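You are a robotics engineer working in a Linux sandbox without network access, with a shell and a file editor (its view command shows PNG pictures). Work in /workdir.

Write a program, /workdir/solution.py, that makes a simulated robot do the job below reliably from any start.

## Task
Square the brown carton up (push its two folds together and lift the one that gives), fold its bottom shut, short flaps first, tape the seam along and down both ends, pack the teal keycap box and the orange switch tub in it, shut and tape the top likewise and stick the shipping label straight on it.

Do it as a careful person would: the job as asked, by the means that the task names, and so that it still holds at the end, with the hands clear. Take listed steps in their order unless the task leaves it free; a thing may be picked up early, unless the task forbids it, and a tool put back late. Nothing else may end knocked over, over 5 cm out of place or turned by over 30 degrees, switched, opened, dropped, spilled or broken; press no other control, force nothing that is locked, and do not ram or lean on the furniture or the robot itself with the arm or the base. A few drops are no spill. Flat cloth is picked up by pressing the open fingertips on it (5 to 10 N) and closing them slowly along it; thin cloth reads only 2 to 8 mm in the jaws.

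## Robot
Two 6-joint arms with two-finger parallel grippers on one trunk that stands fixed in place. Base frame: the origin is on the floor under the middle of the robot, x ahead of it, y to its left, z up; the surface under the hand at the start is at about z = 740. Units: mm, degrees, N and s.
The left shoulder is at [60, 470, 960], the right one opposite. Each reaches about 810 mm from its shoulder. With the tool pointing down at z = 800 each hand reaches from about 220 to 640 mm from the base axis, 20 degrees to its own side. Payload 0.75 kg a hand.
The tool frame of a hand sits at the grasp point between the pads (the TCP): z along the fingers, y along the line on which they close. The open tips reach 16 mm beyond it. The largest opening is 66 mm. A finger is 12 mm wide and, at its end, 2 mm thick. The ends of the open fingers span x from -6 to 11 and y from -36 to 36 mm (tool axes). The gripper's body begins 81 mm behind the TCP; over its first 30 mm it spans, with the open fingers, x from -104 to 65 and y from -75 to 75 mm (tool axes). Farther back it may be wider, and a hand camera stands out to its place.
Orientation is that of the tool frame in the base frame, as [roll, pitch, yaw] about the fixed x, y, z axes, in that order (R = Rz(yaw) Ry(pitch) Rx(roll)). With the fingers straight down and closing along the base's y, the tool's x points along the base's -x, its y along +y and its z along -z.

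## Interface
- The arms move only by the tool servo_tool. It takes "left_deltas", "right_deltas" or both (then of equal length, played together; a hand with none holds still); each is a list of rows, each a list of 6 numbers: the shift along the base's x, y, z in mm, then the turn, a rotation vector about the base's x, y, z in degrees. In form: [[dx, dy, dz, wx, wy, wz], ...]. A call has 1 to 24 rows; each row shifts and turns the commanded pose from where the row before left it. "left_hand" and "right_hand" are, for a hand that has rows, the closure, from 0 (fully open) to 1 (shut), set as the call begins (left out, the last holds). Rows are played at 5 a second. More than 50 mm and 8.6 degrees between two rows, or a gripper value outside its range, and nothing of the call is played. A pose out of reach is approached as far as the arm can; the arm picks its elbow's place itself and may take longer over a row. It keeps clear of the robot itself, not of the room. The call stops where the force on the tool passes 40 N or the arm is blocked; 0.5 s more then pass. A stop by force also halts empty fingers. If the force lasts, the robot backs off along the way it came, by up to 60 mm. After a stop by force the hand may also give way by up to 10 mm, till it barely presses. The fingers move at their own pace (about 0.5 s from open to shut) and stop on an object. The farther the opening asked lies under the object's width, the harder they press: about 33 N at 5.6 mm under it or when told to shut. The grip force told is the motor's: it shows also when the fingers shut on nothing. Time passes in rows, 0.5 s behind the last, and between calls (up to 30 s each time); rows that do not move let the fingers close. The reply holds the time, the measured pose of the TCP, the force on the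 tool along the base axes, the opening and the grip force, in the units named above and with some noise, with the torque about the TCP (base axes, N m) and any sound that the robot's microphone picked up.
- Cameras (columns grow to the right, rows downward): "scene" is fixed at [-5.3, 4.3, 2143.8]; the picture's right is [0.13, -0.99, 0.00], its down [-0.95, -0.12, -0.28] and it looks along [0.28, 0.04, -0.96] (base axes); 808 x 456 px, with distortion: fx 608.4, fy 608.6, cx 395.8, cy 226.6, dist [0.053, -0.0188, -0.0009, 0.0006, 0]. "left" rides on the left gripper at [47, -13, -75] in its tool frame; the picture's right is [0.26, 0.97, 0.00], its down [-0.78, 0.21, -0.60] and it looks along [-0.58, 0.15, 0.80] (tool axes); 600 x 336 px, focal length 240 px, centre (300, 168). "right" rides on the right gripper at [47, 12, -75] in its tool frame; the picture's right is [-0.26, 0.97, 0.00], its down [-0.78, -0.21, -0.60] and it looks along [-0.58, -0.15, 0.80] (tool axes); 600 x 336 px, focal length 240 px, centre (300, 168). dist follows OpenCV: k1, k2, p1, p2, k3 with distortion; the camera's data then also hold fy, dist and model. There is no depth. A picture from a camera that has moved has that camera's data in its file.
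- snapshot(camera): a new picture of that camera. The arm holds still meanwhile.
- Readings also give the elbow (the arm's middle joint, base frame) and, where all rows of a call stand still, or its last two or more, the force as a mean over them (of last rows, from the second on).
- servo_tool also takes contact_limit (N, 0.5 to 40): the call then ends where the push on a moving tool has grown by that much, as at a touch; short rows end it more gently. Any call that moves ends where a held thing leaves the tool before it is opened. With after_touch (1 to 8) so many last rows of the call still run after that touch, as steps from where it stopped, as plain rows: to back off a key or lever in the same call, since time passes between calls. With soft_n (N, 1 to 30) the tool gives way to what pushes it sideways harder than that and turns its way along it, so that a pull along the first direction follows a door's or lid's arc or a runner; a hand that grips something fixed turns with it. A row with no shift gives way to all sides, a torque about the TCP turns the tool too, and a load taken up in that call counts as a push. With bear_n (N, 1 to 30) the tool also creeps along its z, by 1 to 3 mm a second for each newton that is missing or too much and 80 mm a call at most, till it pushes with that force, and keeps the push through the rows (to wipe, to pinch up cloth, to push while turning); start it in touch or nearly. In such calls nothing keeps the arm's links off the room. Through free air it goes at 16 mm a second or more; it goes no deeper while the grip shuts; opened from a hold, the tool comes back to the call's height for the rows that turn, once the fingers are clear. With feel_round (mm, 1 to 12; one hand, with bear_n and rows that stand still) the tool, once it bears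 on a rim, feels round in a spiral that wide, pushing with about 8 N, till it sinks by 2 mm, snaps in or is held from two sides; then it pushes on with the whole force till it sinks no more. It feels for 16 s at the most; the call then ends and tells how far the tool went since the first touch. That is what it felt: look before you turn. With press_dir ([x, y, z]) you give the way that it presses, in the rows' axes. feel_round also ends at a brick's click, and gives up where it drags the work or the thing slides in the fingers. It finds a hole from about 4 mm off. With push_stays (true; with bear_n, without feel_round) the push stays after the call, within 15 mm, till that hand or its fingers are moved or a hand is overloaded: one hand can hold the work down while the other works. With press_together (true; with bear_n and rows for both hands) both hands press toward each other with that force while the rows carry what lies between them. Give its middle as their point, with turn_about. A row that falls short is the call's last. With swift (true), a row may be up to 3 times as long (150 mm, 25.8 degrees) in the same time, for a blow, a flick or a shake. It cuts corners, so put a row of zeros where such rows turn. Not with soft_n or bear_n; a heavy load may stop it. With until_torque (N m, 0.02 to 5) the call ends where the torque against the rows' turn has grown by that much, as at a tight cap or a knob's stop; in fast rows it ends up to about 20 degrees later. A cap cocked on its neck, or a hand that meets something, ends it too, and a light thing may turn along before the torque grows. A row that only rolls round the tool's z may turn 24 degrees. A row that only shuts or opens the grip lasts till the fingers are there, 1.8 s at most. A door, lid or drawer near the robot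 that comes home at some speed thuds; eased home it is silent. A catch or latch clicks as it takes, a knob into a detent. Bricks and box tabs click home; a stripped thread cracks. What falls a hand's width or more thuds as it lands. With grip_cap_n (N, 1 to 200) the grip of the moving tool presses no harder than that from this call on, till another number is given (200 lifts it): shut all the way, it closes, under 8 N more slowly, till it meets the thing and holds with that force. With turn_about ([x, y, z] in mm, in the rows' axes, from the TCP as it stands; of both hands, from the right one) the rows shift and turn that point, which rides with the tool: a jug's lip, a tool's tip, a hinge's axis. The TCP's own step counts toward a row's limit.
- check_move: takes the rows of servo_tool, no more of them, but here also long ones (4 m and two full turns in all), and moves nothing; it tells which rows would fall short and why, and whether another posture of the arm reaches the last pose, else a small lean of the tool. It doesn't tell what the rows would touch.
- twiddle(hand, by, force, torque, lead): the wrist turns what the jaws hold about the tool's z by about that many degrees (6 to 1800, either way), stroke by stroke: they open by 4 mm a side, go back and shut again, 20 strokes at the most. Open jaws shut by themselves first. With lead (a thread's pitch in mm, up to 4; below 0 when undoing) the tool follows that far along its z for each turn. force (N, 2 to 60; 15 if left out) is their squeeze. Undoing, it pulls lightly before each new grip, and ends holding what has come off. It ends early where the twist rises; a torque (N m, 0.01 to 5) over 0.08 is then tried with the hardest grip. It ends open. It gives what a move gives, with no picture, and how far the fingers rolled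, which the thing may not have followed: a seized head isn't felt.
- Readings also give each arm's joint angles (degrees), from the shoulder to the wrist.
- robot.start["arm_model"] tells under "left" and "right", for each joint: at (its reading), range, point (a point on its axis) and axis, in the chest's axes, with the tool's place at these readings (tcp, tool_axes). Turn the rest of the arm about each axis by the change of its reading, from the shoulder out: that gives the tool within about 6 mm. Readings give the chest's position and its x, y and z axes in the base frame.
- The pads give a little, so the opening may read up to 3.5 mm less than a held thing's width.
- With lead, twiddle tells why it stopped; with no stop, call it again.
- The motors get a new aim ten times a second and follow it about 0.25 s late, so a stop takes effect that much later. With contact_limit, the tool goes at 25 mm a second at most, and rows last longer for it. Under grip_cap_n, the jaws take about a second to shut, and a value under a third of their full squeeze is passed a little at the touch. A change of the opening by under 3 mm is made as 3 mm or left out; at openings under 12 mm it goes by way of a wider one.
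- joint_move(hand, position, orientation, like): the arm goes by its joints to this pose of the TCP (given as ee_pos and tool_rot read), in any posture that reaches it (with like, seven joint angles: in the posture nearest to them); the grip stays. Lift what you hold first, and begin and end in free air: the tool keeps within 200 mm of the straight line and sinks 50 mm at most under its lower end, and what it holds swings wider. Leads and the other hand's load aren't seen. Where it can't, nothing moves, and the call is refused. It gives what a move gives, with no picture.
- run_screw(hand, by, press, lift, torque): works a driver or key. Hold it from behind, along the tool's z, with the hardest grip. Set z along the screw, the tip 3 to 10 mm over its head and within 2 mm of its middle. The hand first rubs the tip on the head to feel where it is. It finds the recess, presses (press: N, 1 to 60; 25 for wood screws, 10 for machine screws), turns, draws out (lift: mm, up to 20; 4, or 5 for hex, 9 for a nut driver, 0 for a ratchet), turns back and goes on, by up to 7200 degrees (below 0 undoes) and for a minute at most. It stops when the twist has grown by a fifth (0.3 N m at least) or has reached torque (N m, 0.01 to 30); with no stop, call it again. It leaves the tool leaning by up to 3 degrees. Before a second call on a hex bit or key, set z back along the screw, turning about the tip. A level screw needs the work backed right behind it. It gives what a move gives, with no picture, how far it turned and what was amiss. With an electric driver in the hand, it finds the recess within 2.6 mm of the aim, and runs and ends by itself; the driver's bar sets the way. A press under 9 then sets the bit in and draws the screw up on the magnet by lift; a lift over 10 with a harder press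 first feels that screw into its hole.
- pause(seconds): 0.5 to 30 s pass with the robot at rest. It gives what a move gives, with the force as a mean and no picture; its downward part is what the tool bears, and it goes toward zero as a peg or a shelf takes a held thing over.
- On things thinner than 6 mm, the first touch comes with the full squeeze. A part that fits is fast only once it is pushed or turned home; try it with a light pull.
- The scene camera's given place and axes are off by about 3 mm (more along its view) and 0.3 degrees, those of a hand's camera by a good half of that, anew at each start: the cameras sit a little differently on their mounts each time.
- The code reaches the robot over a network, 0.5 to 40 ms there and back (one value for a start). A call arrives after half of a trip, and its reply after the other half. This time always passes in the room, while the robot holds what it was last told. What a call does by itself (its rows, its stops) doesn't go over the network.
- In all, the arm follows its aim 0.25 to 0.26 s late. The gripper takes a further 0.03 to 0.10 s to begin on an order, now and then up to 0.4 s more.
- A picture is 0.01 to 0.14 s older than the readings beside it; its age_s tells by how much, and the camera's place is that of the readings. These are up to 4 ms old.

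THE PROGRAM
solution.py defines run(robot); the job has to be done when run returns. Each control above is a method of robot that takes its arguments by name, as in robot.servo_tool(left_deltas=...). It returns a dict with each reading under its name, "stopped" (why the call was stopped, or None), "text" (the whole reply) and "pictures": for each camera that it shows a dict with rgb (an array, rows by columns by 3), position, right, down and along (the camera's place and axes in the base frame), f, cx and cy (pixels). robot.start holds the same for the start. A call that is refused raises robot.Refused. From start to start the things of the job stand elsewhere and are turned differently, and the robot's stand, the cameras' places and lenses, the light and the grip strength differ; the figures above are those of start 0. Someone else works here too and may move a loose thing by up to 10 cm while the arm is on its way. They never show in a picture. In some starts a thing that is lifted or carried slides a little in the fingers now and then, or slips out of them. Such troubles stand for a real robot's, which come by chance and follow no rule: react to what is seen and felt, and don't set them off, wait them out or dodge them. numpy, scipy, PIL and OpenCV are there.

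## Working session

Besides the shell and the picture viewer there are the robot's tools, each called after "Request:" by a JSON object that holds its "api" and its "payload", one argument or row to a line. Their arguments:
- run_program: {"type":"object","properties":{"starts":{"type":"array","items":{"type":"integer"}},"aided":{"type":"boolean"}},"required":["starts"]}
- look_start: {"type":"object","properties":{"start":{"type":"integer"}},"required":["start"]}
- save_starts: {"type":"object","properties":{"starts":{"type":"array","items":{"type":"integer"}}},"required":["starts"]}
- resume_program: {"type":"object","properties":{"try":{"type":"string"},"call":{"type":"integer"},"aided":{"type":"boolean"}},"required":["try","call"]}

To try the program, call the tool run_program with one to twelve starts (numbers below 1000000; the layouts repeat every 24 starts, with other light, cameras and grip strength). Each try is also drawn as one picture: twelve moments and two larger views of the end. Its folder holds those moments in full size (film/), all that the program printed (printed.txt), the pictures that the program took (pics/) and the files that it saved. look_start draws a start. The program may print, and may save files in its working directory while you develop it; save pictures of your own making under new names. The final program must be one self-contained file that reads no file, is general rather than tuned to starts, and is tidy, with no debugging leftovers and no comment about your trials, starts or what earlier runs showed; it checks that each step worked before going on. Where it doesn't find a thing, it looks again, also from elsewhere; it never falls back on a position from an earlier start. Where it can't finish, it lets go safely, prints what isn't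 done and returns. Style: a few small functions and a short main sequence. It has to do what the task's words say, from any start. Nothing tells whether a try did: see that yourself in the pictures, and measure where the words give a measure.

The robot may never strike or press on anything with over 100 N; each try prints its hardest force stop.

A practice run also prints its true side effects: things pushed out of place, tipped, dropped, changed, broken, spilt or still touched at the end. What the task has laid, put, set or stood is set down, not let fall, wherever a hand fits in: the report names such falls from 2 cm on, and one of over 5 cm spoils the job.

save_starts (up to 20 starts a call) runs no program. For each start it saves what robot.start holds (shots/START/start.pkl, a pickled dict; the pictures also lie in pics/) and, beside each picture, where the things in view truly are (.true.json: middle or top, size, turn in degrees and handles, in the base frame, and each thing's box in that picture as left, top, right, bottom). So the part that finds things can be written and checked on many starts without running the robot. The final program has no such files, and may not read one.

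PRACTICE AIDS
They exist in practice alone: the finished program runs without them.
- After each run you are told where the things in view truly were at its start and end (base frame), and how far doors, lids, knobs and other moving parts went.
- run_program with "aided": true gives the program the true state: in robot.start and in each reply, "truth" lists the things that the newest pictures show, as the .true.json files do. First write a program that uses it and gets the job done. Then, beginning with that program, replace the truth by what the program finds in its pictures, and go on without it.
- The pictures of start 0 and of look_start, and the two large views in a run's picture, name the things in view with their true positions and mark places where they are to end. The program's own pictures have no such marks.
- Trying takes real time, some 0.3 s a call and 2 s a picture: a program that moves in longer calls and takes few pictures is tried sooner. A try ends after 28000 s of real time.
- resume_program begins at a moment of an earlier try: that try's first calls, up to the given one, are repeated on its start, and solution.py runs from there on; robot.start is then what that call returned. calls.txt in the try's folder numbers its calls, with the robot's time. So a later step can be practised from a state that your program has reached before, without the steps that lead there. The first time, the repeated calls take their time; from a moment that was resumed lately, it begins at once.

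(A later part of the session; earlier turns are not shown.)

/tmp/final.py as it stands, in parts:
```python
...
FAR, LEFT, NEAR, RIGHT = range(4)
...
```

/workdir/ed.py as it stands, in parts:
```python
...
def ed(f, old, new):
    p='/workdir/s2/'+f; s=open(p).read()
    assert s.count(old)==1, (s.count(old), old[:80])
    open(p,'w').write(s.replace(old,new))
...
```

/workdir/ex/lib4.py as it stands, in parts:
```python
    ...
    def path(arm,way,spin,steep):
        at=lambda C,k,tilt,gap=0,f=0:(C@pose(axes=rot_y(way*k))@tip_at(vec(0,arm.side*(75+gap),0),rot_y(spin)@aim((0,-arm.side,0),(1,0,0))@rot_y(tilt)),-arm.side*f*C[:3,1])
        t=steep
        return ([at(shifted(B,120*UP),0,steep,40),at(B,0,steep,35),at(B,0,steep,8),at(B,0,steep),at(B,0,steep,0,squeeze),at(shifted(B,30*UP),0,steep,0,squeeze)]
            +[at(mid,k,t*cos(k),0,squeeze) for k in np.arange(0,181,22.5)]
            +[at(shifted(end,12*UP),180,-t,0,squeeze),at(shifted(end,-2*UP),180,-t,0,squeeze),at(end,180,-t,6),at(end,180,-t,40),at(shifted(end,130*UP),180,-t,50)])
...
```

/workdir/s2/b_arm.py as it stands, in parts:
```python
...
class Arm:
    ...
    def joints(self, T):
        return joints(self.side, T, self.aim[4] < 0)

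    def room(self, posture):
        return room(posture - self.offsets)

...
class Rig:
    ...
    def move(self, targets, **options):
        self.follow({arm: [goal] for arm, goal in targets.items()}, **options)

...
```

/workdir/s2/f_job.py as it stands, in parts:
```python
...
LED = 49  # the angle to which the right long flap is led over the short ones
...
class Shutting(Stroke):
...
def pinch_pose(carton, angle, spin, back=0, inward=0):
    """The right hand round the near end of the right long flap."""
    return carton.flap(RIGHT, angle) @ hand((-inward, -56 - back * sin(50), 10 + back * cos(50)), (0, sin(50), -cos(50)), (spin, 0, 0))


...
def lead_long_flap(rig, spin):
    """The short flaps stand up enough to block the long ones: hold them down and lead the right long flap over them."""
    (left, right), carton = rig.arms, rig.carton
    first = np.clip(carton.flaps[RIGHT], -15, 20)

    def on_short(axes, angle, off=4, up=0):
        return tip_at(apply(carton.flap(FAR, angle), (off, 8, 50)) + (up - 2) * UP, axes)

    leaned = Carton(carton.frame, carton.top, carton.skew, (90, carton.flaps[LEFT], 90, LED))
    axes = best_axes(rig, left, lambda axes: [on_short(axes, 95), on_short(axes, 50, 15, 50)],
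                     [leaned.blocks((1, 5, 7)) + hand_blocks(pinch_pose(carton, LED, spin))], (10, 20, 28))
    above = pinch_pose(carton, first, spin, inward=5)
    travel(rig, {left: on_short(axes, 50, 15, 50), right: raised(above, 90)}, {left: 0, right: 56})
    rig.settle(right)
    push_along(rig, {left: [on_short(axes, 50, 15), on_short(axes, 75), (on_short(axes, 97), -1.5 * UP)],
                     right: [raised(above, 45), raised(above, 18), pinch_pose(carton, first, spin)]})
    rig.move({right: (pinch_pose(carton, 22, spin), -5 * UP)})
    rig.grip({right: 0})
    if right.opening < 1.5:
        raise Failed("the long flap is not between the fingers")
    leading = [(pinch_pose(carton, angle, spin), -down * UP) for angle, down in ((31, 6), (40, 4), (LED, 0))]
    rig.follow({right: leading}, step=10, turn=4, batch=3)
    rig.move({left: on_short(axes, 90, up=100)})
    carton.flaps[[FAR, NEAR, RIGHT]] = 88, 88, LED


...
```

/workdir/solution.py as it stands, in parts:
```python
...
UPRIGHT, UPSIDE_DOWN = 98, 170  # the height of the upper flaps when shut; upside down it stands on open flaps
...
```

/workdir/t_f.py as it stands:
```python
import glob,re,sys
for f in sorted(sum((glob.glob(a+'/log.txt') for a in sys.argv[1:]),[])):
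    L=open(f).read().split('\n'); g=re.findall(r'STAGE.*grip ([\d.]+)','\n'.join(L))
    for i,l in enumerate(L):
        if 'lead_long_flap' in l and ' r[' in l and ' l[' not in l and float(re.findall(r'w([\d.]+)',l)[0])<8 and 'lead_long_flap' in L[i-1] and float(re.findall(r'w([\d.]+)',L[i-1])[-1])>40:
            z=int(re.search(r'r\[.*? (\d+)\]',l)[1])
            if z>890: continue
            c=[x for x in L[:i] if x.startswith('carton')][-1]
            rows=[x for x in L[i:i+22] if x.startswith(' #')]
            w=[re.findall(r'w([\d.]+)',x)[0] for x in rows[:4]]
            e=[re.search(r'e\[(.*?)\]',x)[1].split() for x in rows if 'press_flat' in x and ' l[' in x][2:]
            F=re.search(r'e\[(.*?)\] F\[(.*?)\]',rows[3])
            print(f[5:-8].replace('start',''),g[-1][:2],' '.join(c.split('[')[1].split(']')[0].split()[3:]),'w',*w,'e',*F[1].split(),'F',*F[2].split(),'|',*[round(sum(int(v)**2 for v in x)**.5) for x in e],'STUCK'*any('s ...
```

```bash
cd /workdir; cp -r s2 s2_111; cat > /tmp/e.py <<'EOF'
import sys; sys.path.insert(0,'/workdir')
from ed import *
ed('f_job.py', '''    rig.move({left: on_short(axes, 90, up=100)})
    carton.flaps[[FAR, NEAR, RIGHT]] = 88, 88, LED
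''', '''    lag = min(5 * (right.opening - 2.7), 10)  # the flap prises a weak pinch open and stays behind it
    further = pinch_pose(carton, LED + lag, spin)
    if lag > 2 and right.room(right.joints(further)) > 2:
        rig.move({right: further}, step=10, turn=4)
    rig.move({left: on_short(axes, 90, up=100)})
    carton.flaps[[FAR, NEAR, RIGHT]] = 88, 88, LED
''')
EOF
python3 /tmp/e.py; ./mk.sh 9; grep -n "STAGE" runs/110_start112/log.txt; grep -n "lead_long_flap\|press_flat" runs/111_start112/log.txt | cut -c1-220 | head -40
```

```text
78:== STAGE survey call 69 t 109 cpu 24 grip 0.2 MB 311
146:== STAGE clear_table call 120 t 173 cpu 32 grip 20.8 MB 311
221:== STAGE square_up call 179 t 261 cpu 40 grip 20.8 MB 311
243:== STAGE stand_up call 195 t 296 cpu 42 grip 20.8 MB 311
360:== STAGE fold_flaps call 287 t 432 cpu 56 grip 20.8 MB 311
533:== STAGE tape_seam call 398 t 628 cpu 78 grip 20.8 MB 311
573:== STAGE turn_over call 427 t 699 cpu 92 grip 20.8 MB 311
711:== STAGE fill call 527 t 814 cpu 109 grip 20.8 MB 311
47: plan lead_long_flap:1784 l 16
48: #560 lead_long_flap:1787 l[458 100 937] e[2 2 0] F[-9  6 -1] w0.0    C359,120,25 btf=-10 bw=91 fbf=90 ftf=-11 lbf=89 ltf=53 lw=89 rbf=89 rtf=55 rw=89
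49: #561 lead_long_flap:1787 r[396 -78 962] e[ 39 -33  19] F[1 1 2] w56.0    C359,120,25 btf=-10 bw=91 fbf=90 ftf=-11 lbf=89 ltf=53 lw=89 rbf=89 rtf=55 rw=89
50: #562 lead_long_flap:1787 r[356 -43 945] e[-1  1  1] F[0 1 1] w56.0    C359,120,25 btf=-10 bw=91 fbf=90 ftf=-11 lbf=89 ltf=53 lw=89 rbf=89 rtf=55 rw=89
51: #563 lead_long_flap:1788 r[359 -45 942] e[ 1 -1 -1] F[0 3 2] w56.0    C359,120,25 btf=-10 bw=91 fbf=90 ftf=-11 lbf=89 ltf=53 lw=89 rbf=89 rtf=55 rw=89
52: #564 lead_long_flap:1788 r[357 -45 943] e[-1  0  0] F[-2 -5  0] w56.0    C359,120,25 btf=-10 bw=91 fbf=90 ftf=-11 lbf=89 ltf=53 lw=89 rbf=89 rtf=55 rw=89
53: #565 lead_long_flap:1789 l[442  93 857] e[ 3  3 -3] F[0 1 1] w0.0 r[355 -43 872] e[-2  2  0] F[0 0 4] w56.0    C359,120,25 btf=-10 bw=91 fbf=90 ftf=-11 lbf=89 ltf=54 lw=89 rbf=89 rtf=74 rw=89
54: #566 lead_long_flap:1789 l[440  92 842] e[3 3 0] F[-1  2  5] w0.0 r[358 -45 855] e[-2  4  3] F[0 2 3] w56.2    C359,120,25 btf=-10 bw=91 fbf=90 ftf=-11 lbf=89 ltf=68 lw=89 rbf=89 rtf=94 rw=89
55: #567 lead_long_flap:1791 r[357 -41 852] e[1 0 1] F[-2 -8  4] w56.0    C359,120,25 btf=-9 bw=91 fbf=90 ftf=-11 lbf=89 ltf=88 lw=89 rbf=89 rtf=95 rw=89
56: #568 lead_long_flap:1792 r[355 -40 850] e[-1  1 -1] F[-2 -4  3] w3.0    C358,117,25 btf=17 bw=91 fbf=90 ftf=-11 lbf=89 ltf=78 lw=89 rbf=89 rtf=95 rw=89
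57: #569 lead_long_flap:1796 r[354 -38 850] e[ 1 -3  3] F[-1 -5  4] w4.2    C357,117,25 btf=22 bw=91 fbf=90 ftf=-11 lbf=89 ltf=78 lw=88 rbf=89 rtf=95 rw=88
58: #570 lead_long_flap:1796 r[353 -34 850] e[1 0 3] F[ 0 -5  4] w4.5    C357,117,24 btf=29 bw=92 fbf=90 ftf=-11 lbf=89 ltf=79 lw=87 rbf=89 rtf=96 rw=87
59: #571 lead_long_flap:1796 r[352 -31 849] e[0 3 3] F[-2 -8  3] w4.5    C357,117,24 btf=38 bw=92 fbf=90 ftf=-11 lbf=89 ltf=82 lw=87 rbf=89 rtf=96 rw=87
60: #572 lead_long_flap:1797 l[438  91 946] e[ 1  3 -2] F[ 3 -1 -3] w0.0    C357,117,24 btf=38 bw=92 fbf=90 ftf=-11 lbf=89 ltf=82 lw=87 rbf=89 rtf=96 rw=87
61: plan press_flat:1803 l 19
62: #573 press_flat:1804 l[355 202 933] e[-1 -1 -3] F[ 6 -3  0] w66.0    C357,117,24 btf=38 bw=92 fbf=90 ftf=-11 lbf=89 ltf=82 lw=87 rbf=89 rtf=96 rw=87
63: #574 press_flat:1805 l[356 202 884] e[ 0  1 -2] F[ 1 -1  2] w66.0    C357,117,24 btf=38 bw=92 fbf=90 ftf=-11 lbf=89 ltf=82 lw=87 rbf=89 rtf=96 rw=87
64: #575 press_flat:1806 l[373 176 889] e[ 3  5 -3] F[-6  7  0] w65.2    C360,115,24 btf=38 bw=92 fbf=90 lbf=89 ltf=82 lw=87 rbf=89 rtf=96 rw=87
65: #576 press_flat:1806 l[389 162 890] e[ 9 12  1] F[-6 11  5] w64.5    C373,109,20 btf=39 bw=92 fbf=89 lbf=89 ltf=82 lw=87 rbf=89 rtf=88 rw=87
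66: #577 press_flat:1806 l[405 149 881] e[16 16  5] F[-6 16 12] w64.0    C388,102,17 btf=38 bw=92 fbf=89 ftf=5 lbf=89 ltf=82 lw=87 rbf=89 rtf=88 rw=87
67: #578 press_flat:1806 l[416 136 878] e[22 16 22] F[-10  19  24] w64.2    C397,100,15 btf=37 bw=91 fbf=89 ftf=15 lbf=89 ltf=83 lw=88 rbf=89 rtf=87 rw=88
68: #579 press_flat:1806 l[366 181 886] e[ 2 -4 -4] F[ 8 -8 -5] w66.0    C351,132,23 btf=38 bw=91 fbf=89 ftf=7 lbf=89 ltf=84 lw=88 rbf=89 rtf=87 rw=88
69:TROUBLE fold_flaps a flap is stuck #579 [('crease_long_flaps', 1819), ('press_flat', 1806)]
89: plan lead_long_flap:1784 l 17
90: #594 lead_long_flap:1787 l[465 107 940] e[1 0 2] F[-7  6 -1] w0.0    C378,146,15 bbf=89 btf=4 bw=90 ftf=-7 lbf=89 ltf=53 lw=89 rbf=89 rtf=59 rw=89
91: #595 lead_long_flap:1787 r[344  -8 947] e[-2  3  1] F[1 0 2] w56.0    C378,146,15 bbf=89 btf=4 bw=90 ftf=-7 lbf=89 ltf=53 lw=89 rbf=89 rtf=59 rw=89
92: #596 lead_long_flap:1788 r[349 -12 945] e[ 2 -1 -2] F[0 1 3] w56.0    C378,146,15 bbf=89 btf=4 bw=90 ftf=-7 lbf=89 ltf=53 lw=89 rbf=89 rtf=59 rw=89
93: #597 lead_long_flap:1788 r[347 -12 947] e[ 1 -1  1] F[ 0  0 -3] w56.0    C378,146,15 bbf=89 btf=4 bw=90 ftf=-7 lbf=89 ltf=53 lw=89 rbf=89 rtf=59 rw=89
94: #598 lead_long_flap:1788 r[346 -10 948] e[-1  1  1] F[-2 -8  0] w56.0    C378,146,15 bbf=89 btf=4 bw=90 ftf=-7 lbf=89 ltf=53 lw=89 rbf=89 rtf=59 rw=89
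95: #599 lead_long_flap:1789 l[448 105 862] e[2 2 0] F[ 7 -3  1] w0.0 r[347 -11 877] e[1 0 3] F[0 1 3] w56.0    C378,146,15 bbf=89 btf=4 bw=90 ftf=-7 lbf=89 ltf=59 lw=89 rbf=89 rtf=71 rw=89
96: #600 lead_long_flap:1789 l[445 103 845] e[2 2 2] F[1 0 4] w0.0 r[347 -14 861] e[-1  2  4] F[0 2 5] w56.0    C378,146,15 bbf=89 btf=4 bw=90 ftf=-7 lbf=89 ltf=74 lw=89 rbf=89 rtf=91 rw=89
97: #601 lead_long_flap:1791 r[346 -10 856] e[0 0 1] F[-1 -7  4] w55.8    C378,146,14 bbf=89 btf=4 bw=90 ftf=-7 lbf=89 ltf=89 lw=89 rbf=89 rtf=91 rw=89
98: #602 lead_long_flap:1792 r[345 -10 853] e[-2 -1 -2] F[0 0 3] w2.8    C376,143,15 bbf=89 btf=19 bw=90 ftf=-7 lbf=89 ltf=79 lw=89 rbf=89 rtf=91 rw=89
99: #603 lead_long_flap:1796 r[345  -8 852] e[ 1 -7  3] F[ 0 -6  3] w3.5    C376,143,15 bbf=89 btf=23 bw=91 ftf=-7 lbf=89 ltf=80 lw=89 rbf=89 rtf=92 rw=89
100: #604 lead_long_flap:1796 r[345  -4 851] e[ 1 -3  2] F[-1 -8  3] w3.8    C375,143,15 bbf=89 btf=32 bw=91 ftf=-7 lbf=89 ltf=82 lw=88 rbf=89 rtf=92 rw=88
101: #605 lead_long_flap:1796 r[343  -1 849] e[-1  0  0] F[-1 -9  1] w3.5    C375,142,15 bbf=89 btf=42 bw=91 ftf=-7 lbf=89 ltf=84 lw=88 rbf=89 rtf=92 rw=88
102: #606 lead_long_flap:1797 l[444 100 949] e[ 1 -1  0] F[ 0  0 -4] w0.0    C374,143,15 bbf=89 btf=42 bw=91 ftf=-7 lbf=89 ltf=84 lw=88 rbf=89 rtf=88 rw=88
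103: plan press_flat:1803 l 19
104: route press_flat:1804 l 4 16
105: #607 press_flat:1804 l[385 223 939] e[-1 -2  0] F[ 1 -1  2] w65.8    C374,143,15 bbf=89 btf=42 bw=91 ftf=-7 lbf=89 ltf=84 lw=88 rbf=89 rtf=88 rw=88
```

Request:
{"api": "resume_program", "payload": {
  "try": "110_start112",
  "call": 527,
  "aided": true
}}

```text
start 112: the program ran to its end; ended at 929 s after 73 calls; force stops 0; side effects: none; picture: runs/112_start112/film.png
truly, at the start (base frame, mm): teal keycap box middle [484.0, -77.0, 756.0], turned 62.0 degrees; brown carton inside top [403.0, 291.0, 818.0], turned -98.0 degrees; shipping label middle [642.0, -112.0, 815.0], turned -105.0 degrees; brown carton left wall middle [447.0, 315.0, 748.0], turned to 2.0 degrees (shut 90.0, open 0.0); brown carton left bottom flap middle [368.0, 327.0, 748.0], turned to 0.0 degrees (shut 90.0, open 0.0); brown carton left top flap middle [526.0, 304.0, 748.0], turned to 0.0 degrees (shut 90.0, open 0.0); brown carton front bottom flap middle [359.0, 298.0, 742.0], turned to 0.0 degrees (shut 90.0, open 0.0); brown carton front top flap middle [525.0, 273.0, 742.0], turned to 0.0 degrees (shut 90.0, open 0.0); sticker roll middle [416.0, -500.0, 752.0], turned 90.0 degrees; blue tape gun middle [481.0, 506.0, 769.0], turned 9.0 degrees; brown carton back wall middle [421.0, 137.0, 751.0], turned to 178.0 degrees (shut 90.0, open 0.0); brown carton back bottom flap middle [338.0, 149.0, 751.0], turned to 0.0 degrees (shut 90.0, open 0.0); brown carton back top flap middle [504.0, 125.0, 751.0], turned to 0.0 degrees (shut 90.0, open 0.0); brown carton right wall middle [416.0, 107.0, 744.0], turned to 2.0 degrees (shut 90.0, open 0.0); teal t-shirt middle [600.0, -755.0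, 742.0], its own corners (two of the hem, then the upper outer ends) [[331.0, -586.0, 742.0], [350.0, -950.0, 743.0], [741.0, -1022.0, 743.0], [712.0, -474.0, 743.0]], the middle of its top edge [824.0, -743.0, 742.0], 100% lying open; brown carton right bottom flap middle [337.0, 119.0, 744.0], turned to -0.0 degrees (shut 90.0, open 0.0)
truly, at the end (base frame, mm): brown carton middle [368.0, 118.0, 787.0], turned 23.0 degrees; orange switch tub middle [385.0, 84.0, 774.0], turned 87.0 degrees; shipping label middle [642.0, -112.0, 815.0], turned -105.0 degrees; brown carton back top flap middle [422.0, 2.0, 861.0], turned to 42.6 degrees (shut 90.0, open 0.0); brown carton front top flap middle [380.0, 90.0, 856.0], turned to 52.3 degrees (shut 90.0, open 0.0); brown carton left top flap middle [337.0, 22.0, 830.0], turned to 88.2 degrees (shut 90.0, open 0.0); brown carton right top flap middle [464.0, 75.0, 831.0], turned to 87.7 degrees (shut 90.0, open 0.0); brown carton back wall middle [433.0, -22.0, 787.0], turned to 91.5 degrees (shut 90.0, open 0.0); brown carton left wall middle [302.0, 6.0, 787.0], turned to 88.5 degrees (shut 90.0, open 0.0); brown carton right wall middle [498.0, 90.0, 787.0], turned to 88.5 degrees (shut 90.0, open 0.0); brown carton right bottom flap middle [464.0, 75.0, 745.0], turned to 89.7 degrees (shut 90.0, open 0.0); label feeder middle [674.0, -121.0, 777.0], turned -105.0 degrees
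truly, parts that move: brown carton left wall turns from 90 (shut) to 0 (open) degrees: 2 at the start, 2 to 89 on the way, 88.5 at the end; brown carton left bottom flap turns from 90 (shut) to 0 (open) degrees: 0 at the start, 0 to 89.8 on the way, 89.7 at the end; brown carton left top flap turns from 90 (shut) to 0 (open) degrees: 0 at the start, 0 to 102.6 on the way, 88.2 at the end; brown carton front bottom flap turns from 90 (shut) to 0 (open) degrees: 0 at the start, 0 to 90.1 on the way, 90 at the end; brown carton front top flap turns from 90 (shut) to 0 (open) degrees: 0 at the start, -41.1 to 90.3 on the way, 52.3 at the end; brown carton back wall turns from 90 (shut) to 0 (open) degrees: 178 at the start, 90.9 to 178 on the way, 91.5 at the end; brown carton back bottom flap turns from 90 (shut) to 0 (open) degrees: 0 at the start, 0 to 0 on the way, 0 at the end; brown carton back top flap turns from 90 (shut) to 0 (open) degrees: 0 at the start, -38.2 to 85.4 on the way, 42.6 at the end
```

```bash
cd /workdir; grep -n "lead_long_flap\|press_flat\|TROUBLE\|crease" runs/112_start112/log.txt | cut -c1-200 | sed -n 8,40p
```

```text
53: #565 lead_long_flap:1788 r[357 -44 944] e[0 1 0] F[ 0  0 -4] w56.0    C358,119,26 btf=-10 bw=91 fbf=90 ftf=-11 lbf=89 ltf=54 lw=89 rbf=89 rtf=56 rw=89
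54: #566 lead_long_flap:1789 l[441  95 861] e[2 2 1] F[ 3 -1  3] w0.0 r[358 -46 871] e[ 1 -1  0] F[-1  0  2] w56.0    C358,119,26 btf=-10 bw=91 fbf=90 ftf=-11 lbf=89 ltf=54 lw=89 rbf=89 rtf=69 rw=89
55: #567 lead_long_flap:1789 l[438  93 842] e[2 2 0] F[2 0 5] w0.0 r[360 -49 855] e[0 1 3] F[0 2 4] w56.0    C358,119,26 btf=-10 bw=91 fbf=90 ftf=-11 lbf=89 ltf=68 lw=89 rbf=89 rtf=93 rw=89
56: #568 lead_long_flap:1791 r[357 -41 852] e[1 0 0] F[-2 -7  5] w56.0    C358,119,26 btf=-8 bw=91 fbf=90 ftf=-11 lbf=89 ltf=89 lw=89 rbf=89 rtf=94 rw=89
57: #569 lead_long_flap:1792 r[355 -41 850] e[ 0  0 -2] F[-1 -6  2] w3.0    C357,117,26 btf=17 bw=91 fbf=90 ftf=-11 lbf=89 ltf=78 lw=89 rbf=89 rtf=94 rw=89
58: #570 lead_long_flap:1796 r[356 -38 849] e[ 3 -4  3] F[ 0 -7  4] w4.2    C357,117,26 btf=22 bw=91 fbf=90 ftf=-11 lbf=89 ltf=79 lw=88 rbf=89 rtf=95 rw=88
59: #571 lead_long_flap:1796 r[355 -35 848] e[ 2 -1  2] F[ 0 -4  3] w4.2    C357,116,25 btf=30 bw=92 fbf=90 ftf=-11 lbf=89 ltf=80 lw=87 rbf=89 rtf=95 rw=87
60: #572 lead_long_flap:1796 r[354 -32 848] e[1 2 1] F[-2 -7  3] w4.5    C357,117,25 btf=38 bw=92 fbf=90 ftf=-11 lbf=89 ltf=82 lw=87 rbf=89 rtf=95 rw=87
61: #573 lead_long_flap:1800 r[350 -30 849] e[-2  2  5] F[ -2 -10  10] w4.0    C356,117,24 btf=44 bw=92 fbf=90 ftf=-11 lbf=89 ltf=85 lw=87 rbf=89 rtf=96 rw=87
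62: #574 lead_long_flap:1801 l[437  92 947] e[ 0  1 -1] F[ 2 -1 -3] w0.0    C355,119,26 btf=46 bw=92 fbf=90 ftf=-11 lbf=89 ltf=84 lw=87 rbf=89 rtf=96 rw=87
63: plan press_flat:1807 l 19
64: #575 press_flat:1808 l[357 204 933] e[ 1  0 -3] F[ 6 -2 -1] w66.0    C355,119,26 btf=46 bw=92 fbf=90 ftf=-11 lbf=89 ltf=84 lw=87 rbf=89 rtf=95 rw=87
65: #576 press_flat:1809 l[357 205 885] e[ 0  3 -2] F[0 0 3] w66.0    C355,119,26 btf=46 bw=92 fbf=90 ftf=-11 lbf=89 ltf=84 lw=87 rbf=89 rtf=95 rw=87
66: #577 press_flat:1810 l[374 177 890] e[ 3  5 -2] F[-7  7  0] w65.0    C360,117,25 btf=47 bw=92 fbf=89 lbf=89 ltf=84 lw=87 rbf=89 rtf=88 rw=87
67: #578 press_flat:1810 l[388 160 889] e[6 9 0] F[-7 10  3] w64.8    C366,114,24 btf=47 bw=91 fbf=90 ftf=16 lbf=89 ltf=85 lw=88 rbf=89 rtf=88 rw=88
68: #579 press_flat:1810 l[397 141 875] e[7 7 0] F[-6  9  4] w65.2    C366,115,24 btf=47 bw=91 fbf=90 ftf=48 lbf=89 ltf=87 lw=88 rbf=89 rtf=87 rw=88
69: #580 press_flat:1810 l[403 131 856] e[7 8 1] F[-5  8  7] w65.5    C366,115,24 btf=48 bw=91 fbf=90 ftf=75 lbf=89 ltf=89 lw=88 rbf=89 rtf=88 rw=88
70: #581 press_flat:1810 l[407 126 842] e[10  7  9] F[-5 11 17] w65.2    C367,114,24 btf=48 bw=91 fbf=90 ftf=90 lbf=89 ltf=90 lw=88 rbf=89 rtf=90 rw=88
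71: #582 crease_long_flaps:1824 r[358 -41 855] e[2 1 0] F[ 2  8 -4] w37.8    C371,118,23 btf=15 bw=91 fbf=90 ftf=90 lbf=89 ltf=90 lw=88 rbf=89 rtf=90 rw=88
72: #583 crease_long_flaps:1825 r[270 -37 902] e[1 1 0] F[ 1  6 -3] w37.8    C371,118,23 btf=15 bw=91 fbf=90 ftf=90 lbf=89 ltf=90 lw=88 rbf=89 rtf=90 rw=88
73: plan press_flat:1807 r 19
74: route press_flat:1808 r 4 16
75: #584 press_flat:1808 r[386 -56 965] e[-78 -20  16] F[-6 -8 -1] w65.8    C371,118,23 btf=15 bw=91 fbf=90 ftf=90 lbf=89 ltf=90 lw=88 rbf=89 rtf=90 rw=88
76: #585 press_flat:1808 r[465 -37 951] e[1 0 2] F[-9 -8 -3] w65.8    C371,118,23 btf=15 bw=91 fbf=90 ftf=90 lbf=89 ltf=90 lw=88 rbf=89 rtf=90 rw=88
77: #586 press_flat:1809 r[466 -36 900] e[ 3 -2  2] F[1 0 3] w65.8    C371,118,23 btf=15 bw=91 fbf=90 ftf=90 lbf=89 ltf=90 lw=88 rbf=89 rtf=90 rw=88
78: #587 press_flat:1810 r[456 -14 891] e[ 4 -1  3] F[ -6 -10   0] w65.2    C371,118,23 btf=30 bw=91 fbf=90 ftf=90 lbf=89 ltf=90 lw=88 rbf=89 rtf=90 rw=88
79: #588 press_flat:1810 r[449  -1 881] e[2 0 2] F[ -5 -10   2] w65.2    C371,118,23 btf=45 bw=91 fbf=90 ftf=90 lbf=89 ltf=90 lw=88 rbf=89 rtf=90 rw=88
80: #589 press_flat:1810 r[445   6 870] e[ 3 -1  4] F[ -6 -10   4] w65.5    C371,118,23 btf=58 bw=91 fbf=90 ftf=90 lbf=89 ltf=90 lw=88 rbf=89 rtf=90 rw=88
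81: #590 press_flat:1810 r[443  12 855] e[3 0 4] F[-4 -6  4] w65.8    C371,118,23 btf=73 bw=91 fbf=90 ftf=90 lbf=89 ltf=90 lw=88 rbf=89 rtf=90 rw=88
82: #591 press_flat:1810 r[443  13 844] e[ 4  0 10] F[ 0  0 10] w66.0    C371,118,23 btf=83 bw=91 fbf=90 ftf=90 lbf=89 ltf=90 lw=88 rbf=89 rtf=90 rw=88
83: #592 crease_long_flaps:1828    C371,118,23 btf=85 bw=91 fbf=90 ftf=90 lbf=89 ltf=90 lw=88 rbf=89 rtf=90 rw=88
84: #593 crease_long_flaps:1828 l[386 145 937] e[ 1  1 -3] F[ 0  0 -4] w66.0 r[452  -9 943] e[1 1 2] F[ 0  0 -4] w65.8    C368,118,23 btf=42 bw=91 fbf=90 ftf=52 lbf=89 ltf=88 lw=88 rbf=89 rtf=87 rw=88
```

```bash
cd /workdir; sed -e 's/if z>890: continue/if z<=890: continue/' t_f.py > t_f2.py; python3 t_f2.py 'runs/110_*' 'runs/109_*' 2>&1 | tail -30; python3 fin.py /tmp/final.py; wc /tmp/final.py; grep -n "#" /tmp/final.py | grep -v "# -----" | cut -c1-170
```

```text
109_100 22 4 66 -1 77 -1 w 4.6 4.6 4.3 4.2 e 0 3 3 F 0 -5 1 | 4 5 6 7 5 
109_101 20 4 65 -2 77 1 w 4.1 4.1 4.1 3.9 e 1 2 1 F 0 -7 0 | 3 6 6 8 7 
109_102 33 4 87 -1 54 0 w 3.8 3.5 3.1 3.1 e 1 1 1 F 0 -6 0 | 2 6 7 7 6 
109_103 25 4 83 -1 53 -1 w 4.4 4.8 4.8 4.4 e -1 3 3 F 0 -6 2 | 1 5 7 7 6 
109_104 33 3 86 0 53 0 w 3.0 3.0 3.0 2.7 e 1 2 2 F -2 -6 1 | 4 7 7 6 6 
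109_105 32 3 70 -2 71 1 w 3.8 3.5 3.2 3.0 e -1 4 3 F 0 -6 1 | 2 5 7 7 7 
109_106 24 2 65 -1 53 0 w 4.0 4.0 4.0 4.0 e 1 0 1 F -1 -5 1 | 4 6 8 8 6 
109_107 33 3 80 -2 59 1 w 3.7 3.4 3.4 2.8 e 0 2 2 F 0 -5 1 | 4 5 6 5 6 
109_96 23 4 90 -1 53 2 w 4.2 4.3 4.3 4.2 e 0 2 0 F 0 -6 1 | 3 7 9 9 6 
109_97 33 4 84 2 52 1 w 3.8 3.6 3.4 2.9 e 1 1 2 F 0 -7 1 | 4 5 7 7 5 
109_98 33 4 72 2 68 -2 w 4.0 3.6 2.9 2.7 e 2 1 2 F 0 -7 0 | 3 6 7 7 6 
109_99 33 4 79 -2 53 1 w 3.2 3.1 2.9 2.7 e 2 1 1 F 0 -6 2 | 2 5 7 8 5 
110_108 33 4 88 2 56 -1 w 3.5 3.2 3.1 2.9 e 2 -1 3 F -1 -6 1 | 4 6 8 7 7 
110_109 23 3 66 0 79 0 w 4.3 4.5 4.7 4.5 e -2 4 3 F 0 -5 1 | 1 5 8 7 6 
110_110 26 4 83 -1 57 0 w 3.2 3.2 3.2 3.2 e 2 -2 -2 F 0 -8 1 | 5 7 8 7 7 
110_111 33 4 81 0 56 1 w 3.0 3.0 2.7 2.7 e 2 0 1 F -1 -7 0 | 2 6 6 7 7 
110_112 20 4 89 0 55 -1 w 4.0 4.0 4.0 4.0 e 0 2 1 F 0 -5 0 | 6 10 10 9 9 
110_113 26 3 65 -2 76 1 w 4.0 3.9 3.8 3.6 e -1 2 -1 F 0 -6 1 | 3 6 6 8 6 
110_114 23 4 66 0 58 -2 w 4.5 4.5 4.5 4.5 e 0 2 4 F -1 -6 2 | 1 5 9 7 6 
110_115 32 2 90 -1 54 2 w 3.8 3.7 3.6 3.4 e -1 4 3 F 0 -6 1 | 1 7 9 7 6 
110_116 33 3 90 -2 56 1 w 3.0 3.0 2.6 2.6 e 3 -1 -1 F -2 -7 0 | 2 5 6 6 5 
110_117 31 3 83 -3 53 0 w 4.1 3.8 3.8 3.5 e 0 2 1 F 0 -6 0 | 4 6 8 7 6 
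110_118 21 4 67 2 54 -1 w 4.6 4.6 4.6 4.6 e -1 1 1 F 0 -6 1 | 3 7 9 10 6 
110_119 33 4 92 0 58 -2 w 3.0 3.0 3.0 2.7 e 3 0 2 F 0 -7 1 | 3 7 7 6 6 
unused [] twice ['pose', 'touch', 'panels', 'joints', 'place', 'room']
undefined set()
2471 lines; longest 140 over 140: 0
  2471  15193 118296 /tmp/final.py
182:SAG = vec(.8, .16, .165, .6, .3, 3.2)  # degrees that a joint yields per N m
183:PLAY = vec(.25, .08, .32, .22, .15, .28)  # degrees that friction holds a joint back
427:    weights[:16] = 90 / (16 - spheres[:16, 2])  # a small gap will do near the fingertips
580:PRINTED_LEVELS = TABLE + vec(32, 62, 75)  # the printed tops of the keycap box, the tub and the label
799:# A thing has coloured patches (the first is mainly of the first colour), further edges, marks that tell its ends apart,
800:# and boxes that enclose it.
815:# A gun that has fallen may stand on its roll or show its underside. Its place is then that of the handle.
826:# The keycap box and the tub may fall on their sides.
987:UPRIGHT, UPSIDE_DOWN = 98, 170  # the height of the upper flaps when shut; upside down it stands on open flaps
1166:ASIDE = -235  # things to the right of this are out of the carton's way
1167:HOVER = pose((40, 0, -125))  # from a grasp to where the hand's camera shows all of the thing
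1326:PAD = vec(2.5, -33, 16)  # the end of one finger of the open hand
1327:FRONT_WALL = pose((-75, 0, 0))  # the middle of the wall that stays on the table, in the flat carton's frame
1382:PRESS_POINTS = vec(*combinations((-162, -80, 15, 90, 162), (-100, 0, 100)), 9)  # on the flat carton
1635:LED = 49  # the angle to which the right long flap is led over the short ones
1783:    lag = min(5 * (right.opening - 2.7), 10)  # the flap prises a weak pinch open and stays behind it
1865:# For each way that a fallen gun may lie: where it can be held, and how it is led from there until it lies right.
1870:NEAR_END, FAR_END = (-1, 1), (1, 56)  # the end walls: which side they are on, and how the gun leans there
1871:LEG = 44  # how far the roller goes down them
1873:# Between the end walls: where the roller is (x, z), how the gun leans, and how hard it presses down.
1888:DRAGGED = pose((3, -5, 0), rot_z(4))  # how far the carton may go along as its long flaps are pressed shut
2059:    lengthwise = apply(inverse(carton.frame), origin(shut.frame))[0]  # the hands hide the ends, so this shows poorly
2092:        rig.heard, down = "", min(down, 0.66 * rig.left.squeeze)  # a harder push may topple the gun in the fingers
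2126:    stray = max(roller.place()[1] - 2, 0)  # the roller keeps to the track on which it lands
2208:TURNING_WAY = pose(vec(0, 0, np.r_[108, 138, 155, 170, [175] * 9, 74, 60]), rot_y(-TURNS))  # frames of the carton's middle
2284:HELD_END = vec(-36, 0, 0)  # in the label's frame; this end hangs over the feeder's edge
2286:LABEL_GOALS = [pose((0, y, 0), rot_z(turn)) for y in (26, -26) for turn in (0, 180)]  # on one long flap, as in the leaflet
2295:LABEL_HOLDS = pinches(0, droop=9)  # off the feeder, the label lies along the fingers; held by a corner, it droops
2318:    awkward = [4 * (origin(goal)[1] < 0) for goal, _ in LAYINGS]  # for the left hand, which pins the label
2370:    rolls = vec(0, 4, -4, 8, -8, 12)  # laying it a little aslant is better than not reaching
```

```bash
cd /workdir; cat > /tmp/e.py <<'EOF'
import sys; sys.path.insert(0,'/workdir')
from ed import *
ed('f_job.py', '''    if lag > 2 and right.room''', '''    if carton.top == UPRIGHT and lag > 2 and right.room''')
EOF
python3 /tmp/e.py; ./mk.sh; timeout 500 python3 dry.py 0 16 2>&1 | tail -8; python3 fin.py; sed -n 1,60p solution.py; grep -n "open(\|pickle\|truth\|import" solution.py
```

```text
    site taping_scores:1930 [394.  80.] 46 margins [17, 6] score 5 here 5
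    can rise 6.0 [ 77.  76.  72.  55.  41.  31.  19.  31.  48.  71.  95.  95. 101. 113. 130. 107.]
    still tape gun 0.0
    site labelling_scores:2354 [394.  80.] 46 margins [15] score 10 here 10
    label in hand [0. 0. 0. 0. 0.] 1
    rolls [17.2 17.3 17.1 17.4 13.1 17.5]
    label [  0.  26. -77.] 0.0
    calls 451 MB 154 cpu 17 take_label/r/label:-69
unused [] twice ['place', 'touch', 'panels', 'pose', 'joints', 'room']
undefined set()
2471 lines; longest 140 over 140: 0
"""Square a carton up, shut and tape its bottom, pack it, shut and tape its top and label it.

Lengths are in mm, angles in degrees and forces in N. A pose is a 4 x 4 matrix in the base frame; most of the
geometry also takes stacks of them.
"""
import collections
import contextlib
import itertools

import cv2
import numpy as np
from scipy.optimize import least_squares
from scipy.spatial.transform import Rotation

TABLE = 740.0
UP = np.array([0.0, 0.0, 1.0])


class Failed(Exception):
    """A step did not work."""


# ---------------------------------------------------------------- geometry

def vec(*values):
    return np.stack(np.broadcast_arrays(*values), -1).astype(float)


def norm(v):
    return np.linalg.norm(v, axis=-1)


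def unit(v):
    return np.asarray(v, float) / np.expand_dims(norm(v), -1)


def sin(degrees):
    return np.sin(np.radians(degrees))


def cos(degrees):
    return np.cos(np.radians(degrees))


def arccos(value):
    return np.degrees(np.arccos(np.clip(value, -1, 1)))


def bearing(x, y):
    return np.degrees(np.arctan2(y, x))


def wrap(degrees, period=360):
    return (degrees + period / 2) % period - period / 2


def rot_about(axis, angle):
    R, i, j = np.zeros(np.shape(angle) + (3, 3)), (axis + 1) % 3, (axis + 2) % 3
    R[..., axis, axis] = 1
    R[..., i, i] = R[..., j, j] = cos(angle)
6:import collections
7:import contextlib
8:import itertools
10:import cv2
11:import numpy as np
12:from scipy.optimize import least_squares
13:from scipy.spatial.transform import Rotation
1514:def wedge_open(rig, wall):
1531:    wedge_open(rig, wall)
```

Request:
{"api": "run_program", "payload": {
  "starts": [120,121,122,123,124,125,126,127,128,129,130,131]
}}

```text
start 120: the program ran to its end; ended at 1633 s after 941 calls; force stops 0; side effects: none; picture: runs/113_start120/film.png
truly, at the start (base frame, mm): teal keycap box middle [318.0, -242.0, 756.0], turned 125.0 degrees; brown carton inside top [330.0, 211.0, 818.0], turned -69.0 degrees; orange switch tub middle [425.0, -81.0, 771.0], turned -147.0 degrees; shipping label middle [541.0, -128.0, 815.0], turned -92.0 degrees; brown carton left wall middle [357.0, 254.0, 748.0], turned to 2.0 degrees (shut 90.0, open 0.0); brown carton left bottom flap middle [282.0, 225.0, 748.0], turned to 0.0 degrees (shut 90.0, open 0.0); brown carton left top flap middle [431.0, 282.0, 748.0], turned to 0.0 degrees (shut 90.0, open 0.0); brown carton front bottom flap middle [289.0, 196.0, 742.0],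 turned to 0.0 degrees (shut 90.0, open 0.0); brown carton front top flap middle [446.0, 255.0, 742.0], turned to 0.0 degrees (shut 90.0, open 0.0); brown carton back wall middle [420.0, 85.0, 751.0], turned to 178.0 degrees (shut 90.0, open 0.0); brown carton back bottom flap middle [342.0, 56.0, 751.0], turned to 0.0 degrees (shut 90.0, open 0.0); brown carton back top flap middle [499.0, 115.0, 751.0], turned to 0.0 degrees (shut 90.0, open 0.0); brown carton right bottom flap middle [356.0, 29.0, 744.0], turned to -0.0 degrees (shut 90.0, open 0.0); blue tape gun middle [443.0, 502.0, 769.0], turned 17.0 degrees; carton leaflet middle [741.0, 226.0, 873.0], turned -94.0 degrees; label feeder middle [574.0, -129.0, 777.0], turned -92.0 degrees
truly, at the end (base frame, mm): brown carton middle [312.0, 120.0, 787.0], turned 46.0 degrees; shipping label middle [346.0, 84.0, 835.0], turned -47.0 degrees; sticker roll middle [316.0, -500.0, 752.0], turned 90.0 degrees; blue tape gun middle [450.0, 507.0, 769.0], turned 17.0 degrees; teal t-shirt middle [500.0, -755.0, 742.0], its own corners (two of the hem, then the upper outer ends) [[231.0, -586.0, 742.0], [250.0, -950.0, 743.0], [641.0, -1022.0, 743.0], [612.0, -474.0, 743.0]], the middle of its top edge [724.0, -743.0, 742.0], 100% lying open; brown carton right top flap middle [416.0, 117.0, 829.0], turned to 89.9 degrees (shut 90.0, open 0.0); brown carton front top flap middle [339.0, 93.0, 833.0], turned to 90.2 degrees (shut 90.0, open 0.0); brown carton right wall middle [442.0, 145.0, 787.0], turned to 88.7 degrees (shut 90.0, open 0.0)
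truly, parts that move: brown carton left wall turns from 90 (shut) to 0 (open) degrees: 2 at the start, 2 to 92 on the way, 88.7 at the end; brown carton left bottom flap turns from 90 (shut) to 0 (open) degrees: 0 at the start, 0 to 110.3 on the way, 89.7 at the end; brown carton left top flap turns from 90 (shut) to 0 (open) degrees: 0 at the start, 0 to 103.1 on the way, 89.9 at the end; brown carton front bottom flap turns from 90 (shut) to 0 (open) degrees: 0 at the start, -4.8 to 90.3 on the way, 89.9 at the end; brown carton front top flap turns from 90 (shut) to 0 (open) degrees: 0 at the start, -78.2 to 90.3 on the way, 90.2 at the end; brown carton back wall turns from 90 (shut) to 0 (open) degrees: 178 at the start, 88 to 178 on the way, 91.3 at the end; brown carton back bottom flap turns from 90 (shut) to 0 (open) degrees: 0 at the start, -0.7 to 90.3 on the way, 89.9 at the end; brown carton back top flap turns from 90 (shut) to 0 (open) degrees: 0 at the start, -77.6 to 90.3 on the way, 90.1 at the end
the tape does not catch on the carton: trying again
the tape does not catch on the carton: trying again

start 121: the program ran to its end; ended at 1212 s after 733 calls; force stops 0; side effects: none; picture: runs/113_start121/film.png
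truly, at the start (base frame, mm): teal keycap box middle [372.0, -166.0, 756.0], turned 71.0 degrees; brown carton inside top [343.0, 175.0, 818.0], turned -52.0 degrees; orange switch tub middle [308.0, -17.0, 771.0], turned 157.0 degrees; shipping label middle [561.0, -129.0, 815.0], turned -72.0 degrees; brown carton back bottom flap middle [400.0, 30.0, 751.0], turned to 0.0 degrees (shut 90.0, open 0.0); brown carton back wall middle [466.0, 82.0, 751.0], turned to 178.0 degrees (shut 90.0, open 0.0); brown carton left wall middle [356.0, 223.0, 748.0], turned to 2.0 degrees (shut 90.0, open 0.0); brown carton front bottom flap middle [308.0, 148.0, 742.0], turned to 0.0 degrees (shut 90.0, open 0.0); label feeder middle [592.0, -118.0, 777.0], turned -72.0 degrees; brown carton left bottom flap middle [293.0, 174.0, 748.0], turned to 0.0 degrees (shut 90.0, open 0.0); brown carton left top flap middle [419.0, 273.0, 748.0], turned to 0.0 degrees (shut 90.0, open 0.0); brown carton front top flap middle [440.0, 251.0, 742.0], turned to 0.0 degrees (shut 90.0, open 0.0); brown carton back top flap middle [533.0, 133.0, 751.0], turned to -0.1 degrees (shut 90.0, open 0.0); blue tape gun middle [416.0, 515.0, 769.0], turned 5.0 degrees; carton leaflet middle [716.0, 291.0, 873.0], turned -90.0 degrees
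truly, at the end (base frame, mm): brown carton middle [294.0, 158.0, 787.0], turned 50.0 degrees; shipping label middle [334.0, 126.0, 835.0], turned -42.0 degrees; sticker roll middle [316.0, -500.0, 752.0], turned 90.0 degrees; blue tape gun middle [419.0, 526.0, 769.0], turned 16.0 degrees; brown carton right top flap middle [398.0, 162.0, 829.0], turned to 89.9 degrees (shut 90.0, open 0.0); brown carton right wall middle [422.0, 192.0, 787.0], turned to 88.7 degrees (shut 90.0, open 0.0); brown carton front top flap middle [323.0, 134.0, 833.0], turned to 90.2 degrees (shut 90.0, open 0.0); teal t-shirt middle [500.0, -755.0, 742.0], its own corners (two of the hem, then the upper outer ends) [[231.0, -586.0, 742.0], [250.0, -950.0, 743.0], [641.0, -1022.0, 743.0], [612.0, -474.0, 743.0]], the middle of its top edge [724.0, -743.0, 742.0], 100% lying open; brown carton back top flap middle [384.0, 87.0, 833.0], turned to 90.2 degrees (shut 90.0, open 0.0); brown carton left top flap middle [309.0, 58.0, 829.0], turned to 89.9 degrees (shut 90.0, open 0.0)
truly, parts that move: brown carton back bottom flap turns from 90 (shut) to 0 (open) degrees: 0 at the start, -0.6 to 90.3 on the way, 90 at the end; brown carton back wall turns from 90 (shut) to 0 (open) degrees: 178 at the start, 87.8 to 178 on the way, 91.3 at the end; brown carton left wall turns from 90 (shut) to 0 (open) degrees: 2 at the start, 2 to 92.2 on the way, 88.7 at the end; brown carton front bottom flap turns from 90 (shut) to 0 (open) degrees: 0 at the start, -5 to 90.3 on the way, 90 at the end; brown carton left bottom flap turns from 90 (shut) to 0 (open) degrees: 0 at the start, 0 to 109.8 on the way, 89.7 at the end; brown carton left top flap turns from 90 (shut) to 0 (open) degrees: 0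 at the start, 0 to 106.3 on the way, 89.9 at the end; brown carton front top flap turns from 90 (shut) to 0 (open) degrees: 0 at the start, -79.8 to 90.3 on the way, 90.2 at the end; brown carton back top flap turns from 90 (shut) to 0 (open) degrees: -0.1 at the start, -77.7 to 90.3 on the way, 90.2 at the end

start 122: the program ran to its end; ended at 1244 s after 767 calls; force stops 0; side effects: none; picture: runs/113_start122/film.png
truly, at the start (base frame, mm): teal keycap box middle [480.0, 35.0, 756.0], turned -98.0 degrees; brown carton inside top [590.0, 319.0, 818.0], turned -174.0 degrees; orange switch tub middle [355.0, 76.0, 771.0], turned 87.0 degrees; shipping label middle [604.0, -105.0, 815.0], turned -90.0 degrees; brown carton back wall middle [445.0, 264.0, 751.0], turned to 178.0 degrees (shut 90.0, open 0.0); brown carton right top flap middle [424.0, 181.0, 744.0], turned to -0.0 degrees (shut 90.0, open 0.0); brown carton back top flap middle [454.0, 180.0, 751.0], turned to 0.0 degrees (shut 90.0, open 0.0); brown carton back bottom flap middle [436.0, 347.0, 751.0], turned to 0.0 degrees (shut 90.0, open 0.0); label feeder middle [637.0, -105.0, 777.0], turned -90.0 degrees; brown carton front top flap middle [603.0, 197.0, 742.0], turned to 0.0 degrees (shut 90.0, open 0.0); brown carton front bottom flap middle [585.0, 363.0, 742.0], turned to 0.0 degrees (shut 90.0, open 0.0); blue tape gun middle [480.0, 489.0, 769.0], turned 10.0 degrees; brown carton left wall middle [624.0, 283.0, 748.0], turned to 2.0 degrees (shut 90.0, open 0.0); brown carton left top flap middle [633.0, 204.0, 748.0], turned to 0.0 degrees (shut 90.0, open 0.0); brown carton left bottom flap middle [615.0, 363.0, 748.0], turned to 0.0 degrees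 (shut 90.0, open 0.0)
truly, at the end (base frame, mm): brown carton middle [338.0, 138.0, 787.0], turned 42.0 degrees; shipping label middle [372.0, 97.0, 835.0], turned -48.0 degrees; sticker roll middle [416.0, -500.0, 752.0], turned 90.0 degrees; blue tape gun middle [497.0, 494.0, 769.0], turned 12.0 degrees; brown carton front top flap middle [364.0, 110.0, 833.0], turned to 90.2 degrees (shut 90.0, open 0.0); brown carton right top flap middle [443.0, 127.0, 829.0], turned to 89.9 degrees (shut 90.0, open 0.0); brown carton right wall middle [471.0, 153.0, 787.0], turned to 88.6 degrees (shut 90.0, open 0.0); teal t-shirt middle [600.0, -755.0, 742.0], its own corners (two of the hem, then the upper outer ends) [[331.0, -586.0, 742.0], [350.0, -950.0, 743.0], [741.0, -1022.0, 743.0], [712.0, -474.0, 743.0]], the middle of its top edge [824.0, -743.0, 742.0], 100% lying open
truly, parts that move: brown carton back wall turns from 90 (shut) to 0 (open) degrees: 178 at the start, 87.4 to 178 on the way, 91.4 at the end; brown carton right top flap turns from 90 (shut) to 0 (open) degrees: -0 at the start, -0.1 to 109.2 on the way, 89.9 at the end; brown carton back top flap turns from 90 (shut) to 0 (open) degrees: 0 at the start, -79 to 90.3 on the way, 90.1 at the end; brown carton back bottom flap turns from 90 (shut) to 0 (open) degrees: 0 at the start, -0.7 to 90.3 on the way, 90 at the end; brown carton front top flap turns from 90 (shut) to 0 (open) degrees: 0 at the start, -80.8 to 90.3 on the way, 90.2 at the end; brown carton front bottom flap turns from 90 (shut) to 0 (open) degrees: 0 at the start, -5 to 90.3 on the way, 90 at the end; brown carton left wall turns from 90 (shut) to 0 (open) degrees: 2 at the start, 2 to 92.6 on the way, 88.6 at the end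; brown carton left top flap turns from 90 (shut) to 0 (open) degrees: 0 at the start, -0.4 to 106.7 on the way, 89.9 at the end

start 123: the program ran to its end; ended at 1277 s after 786 calls; force stops 0; side effects: none; picture: runs/113_start123/film.png
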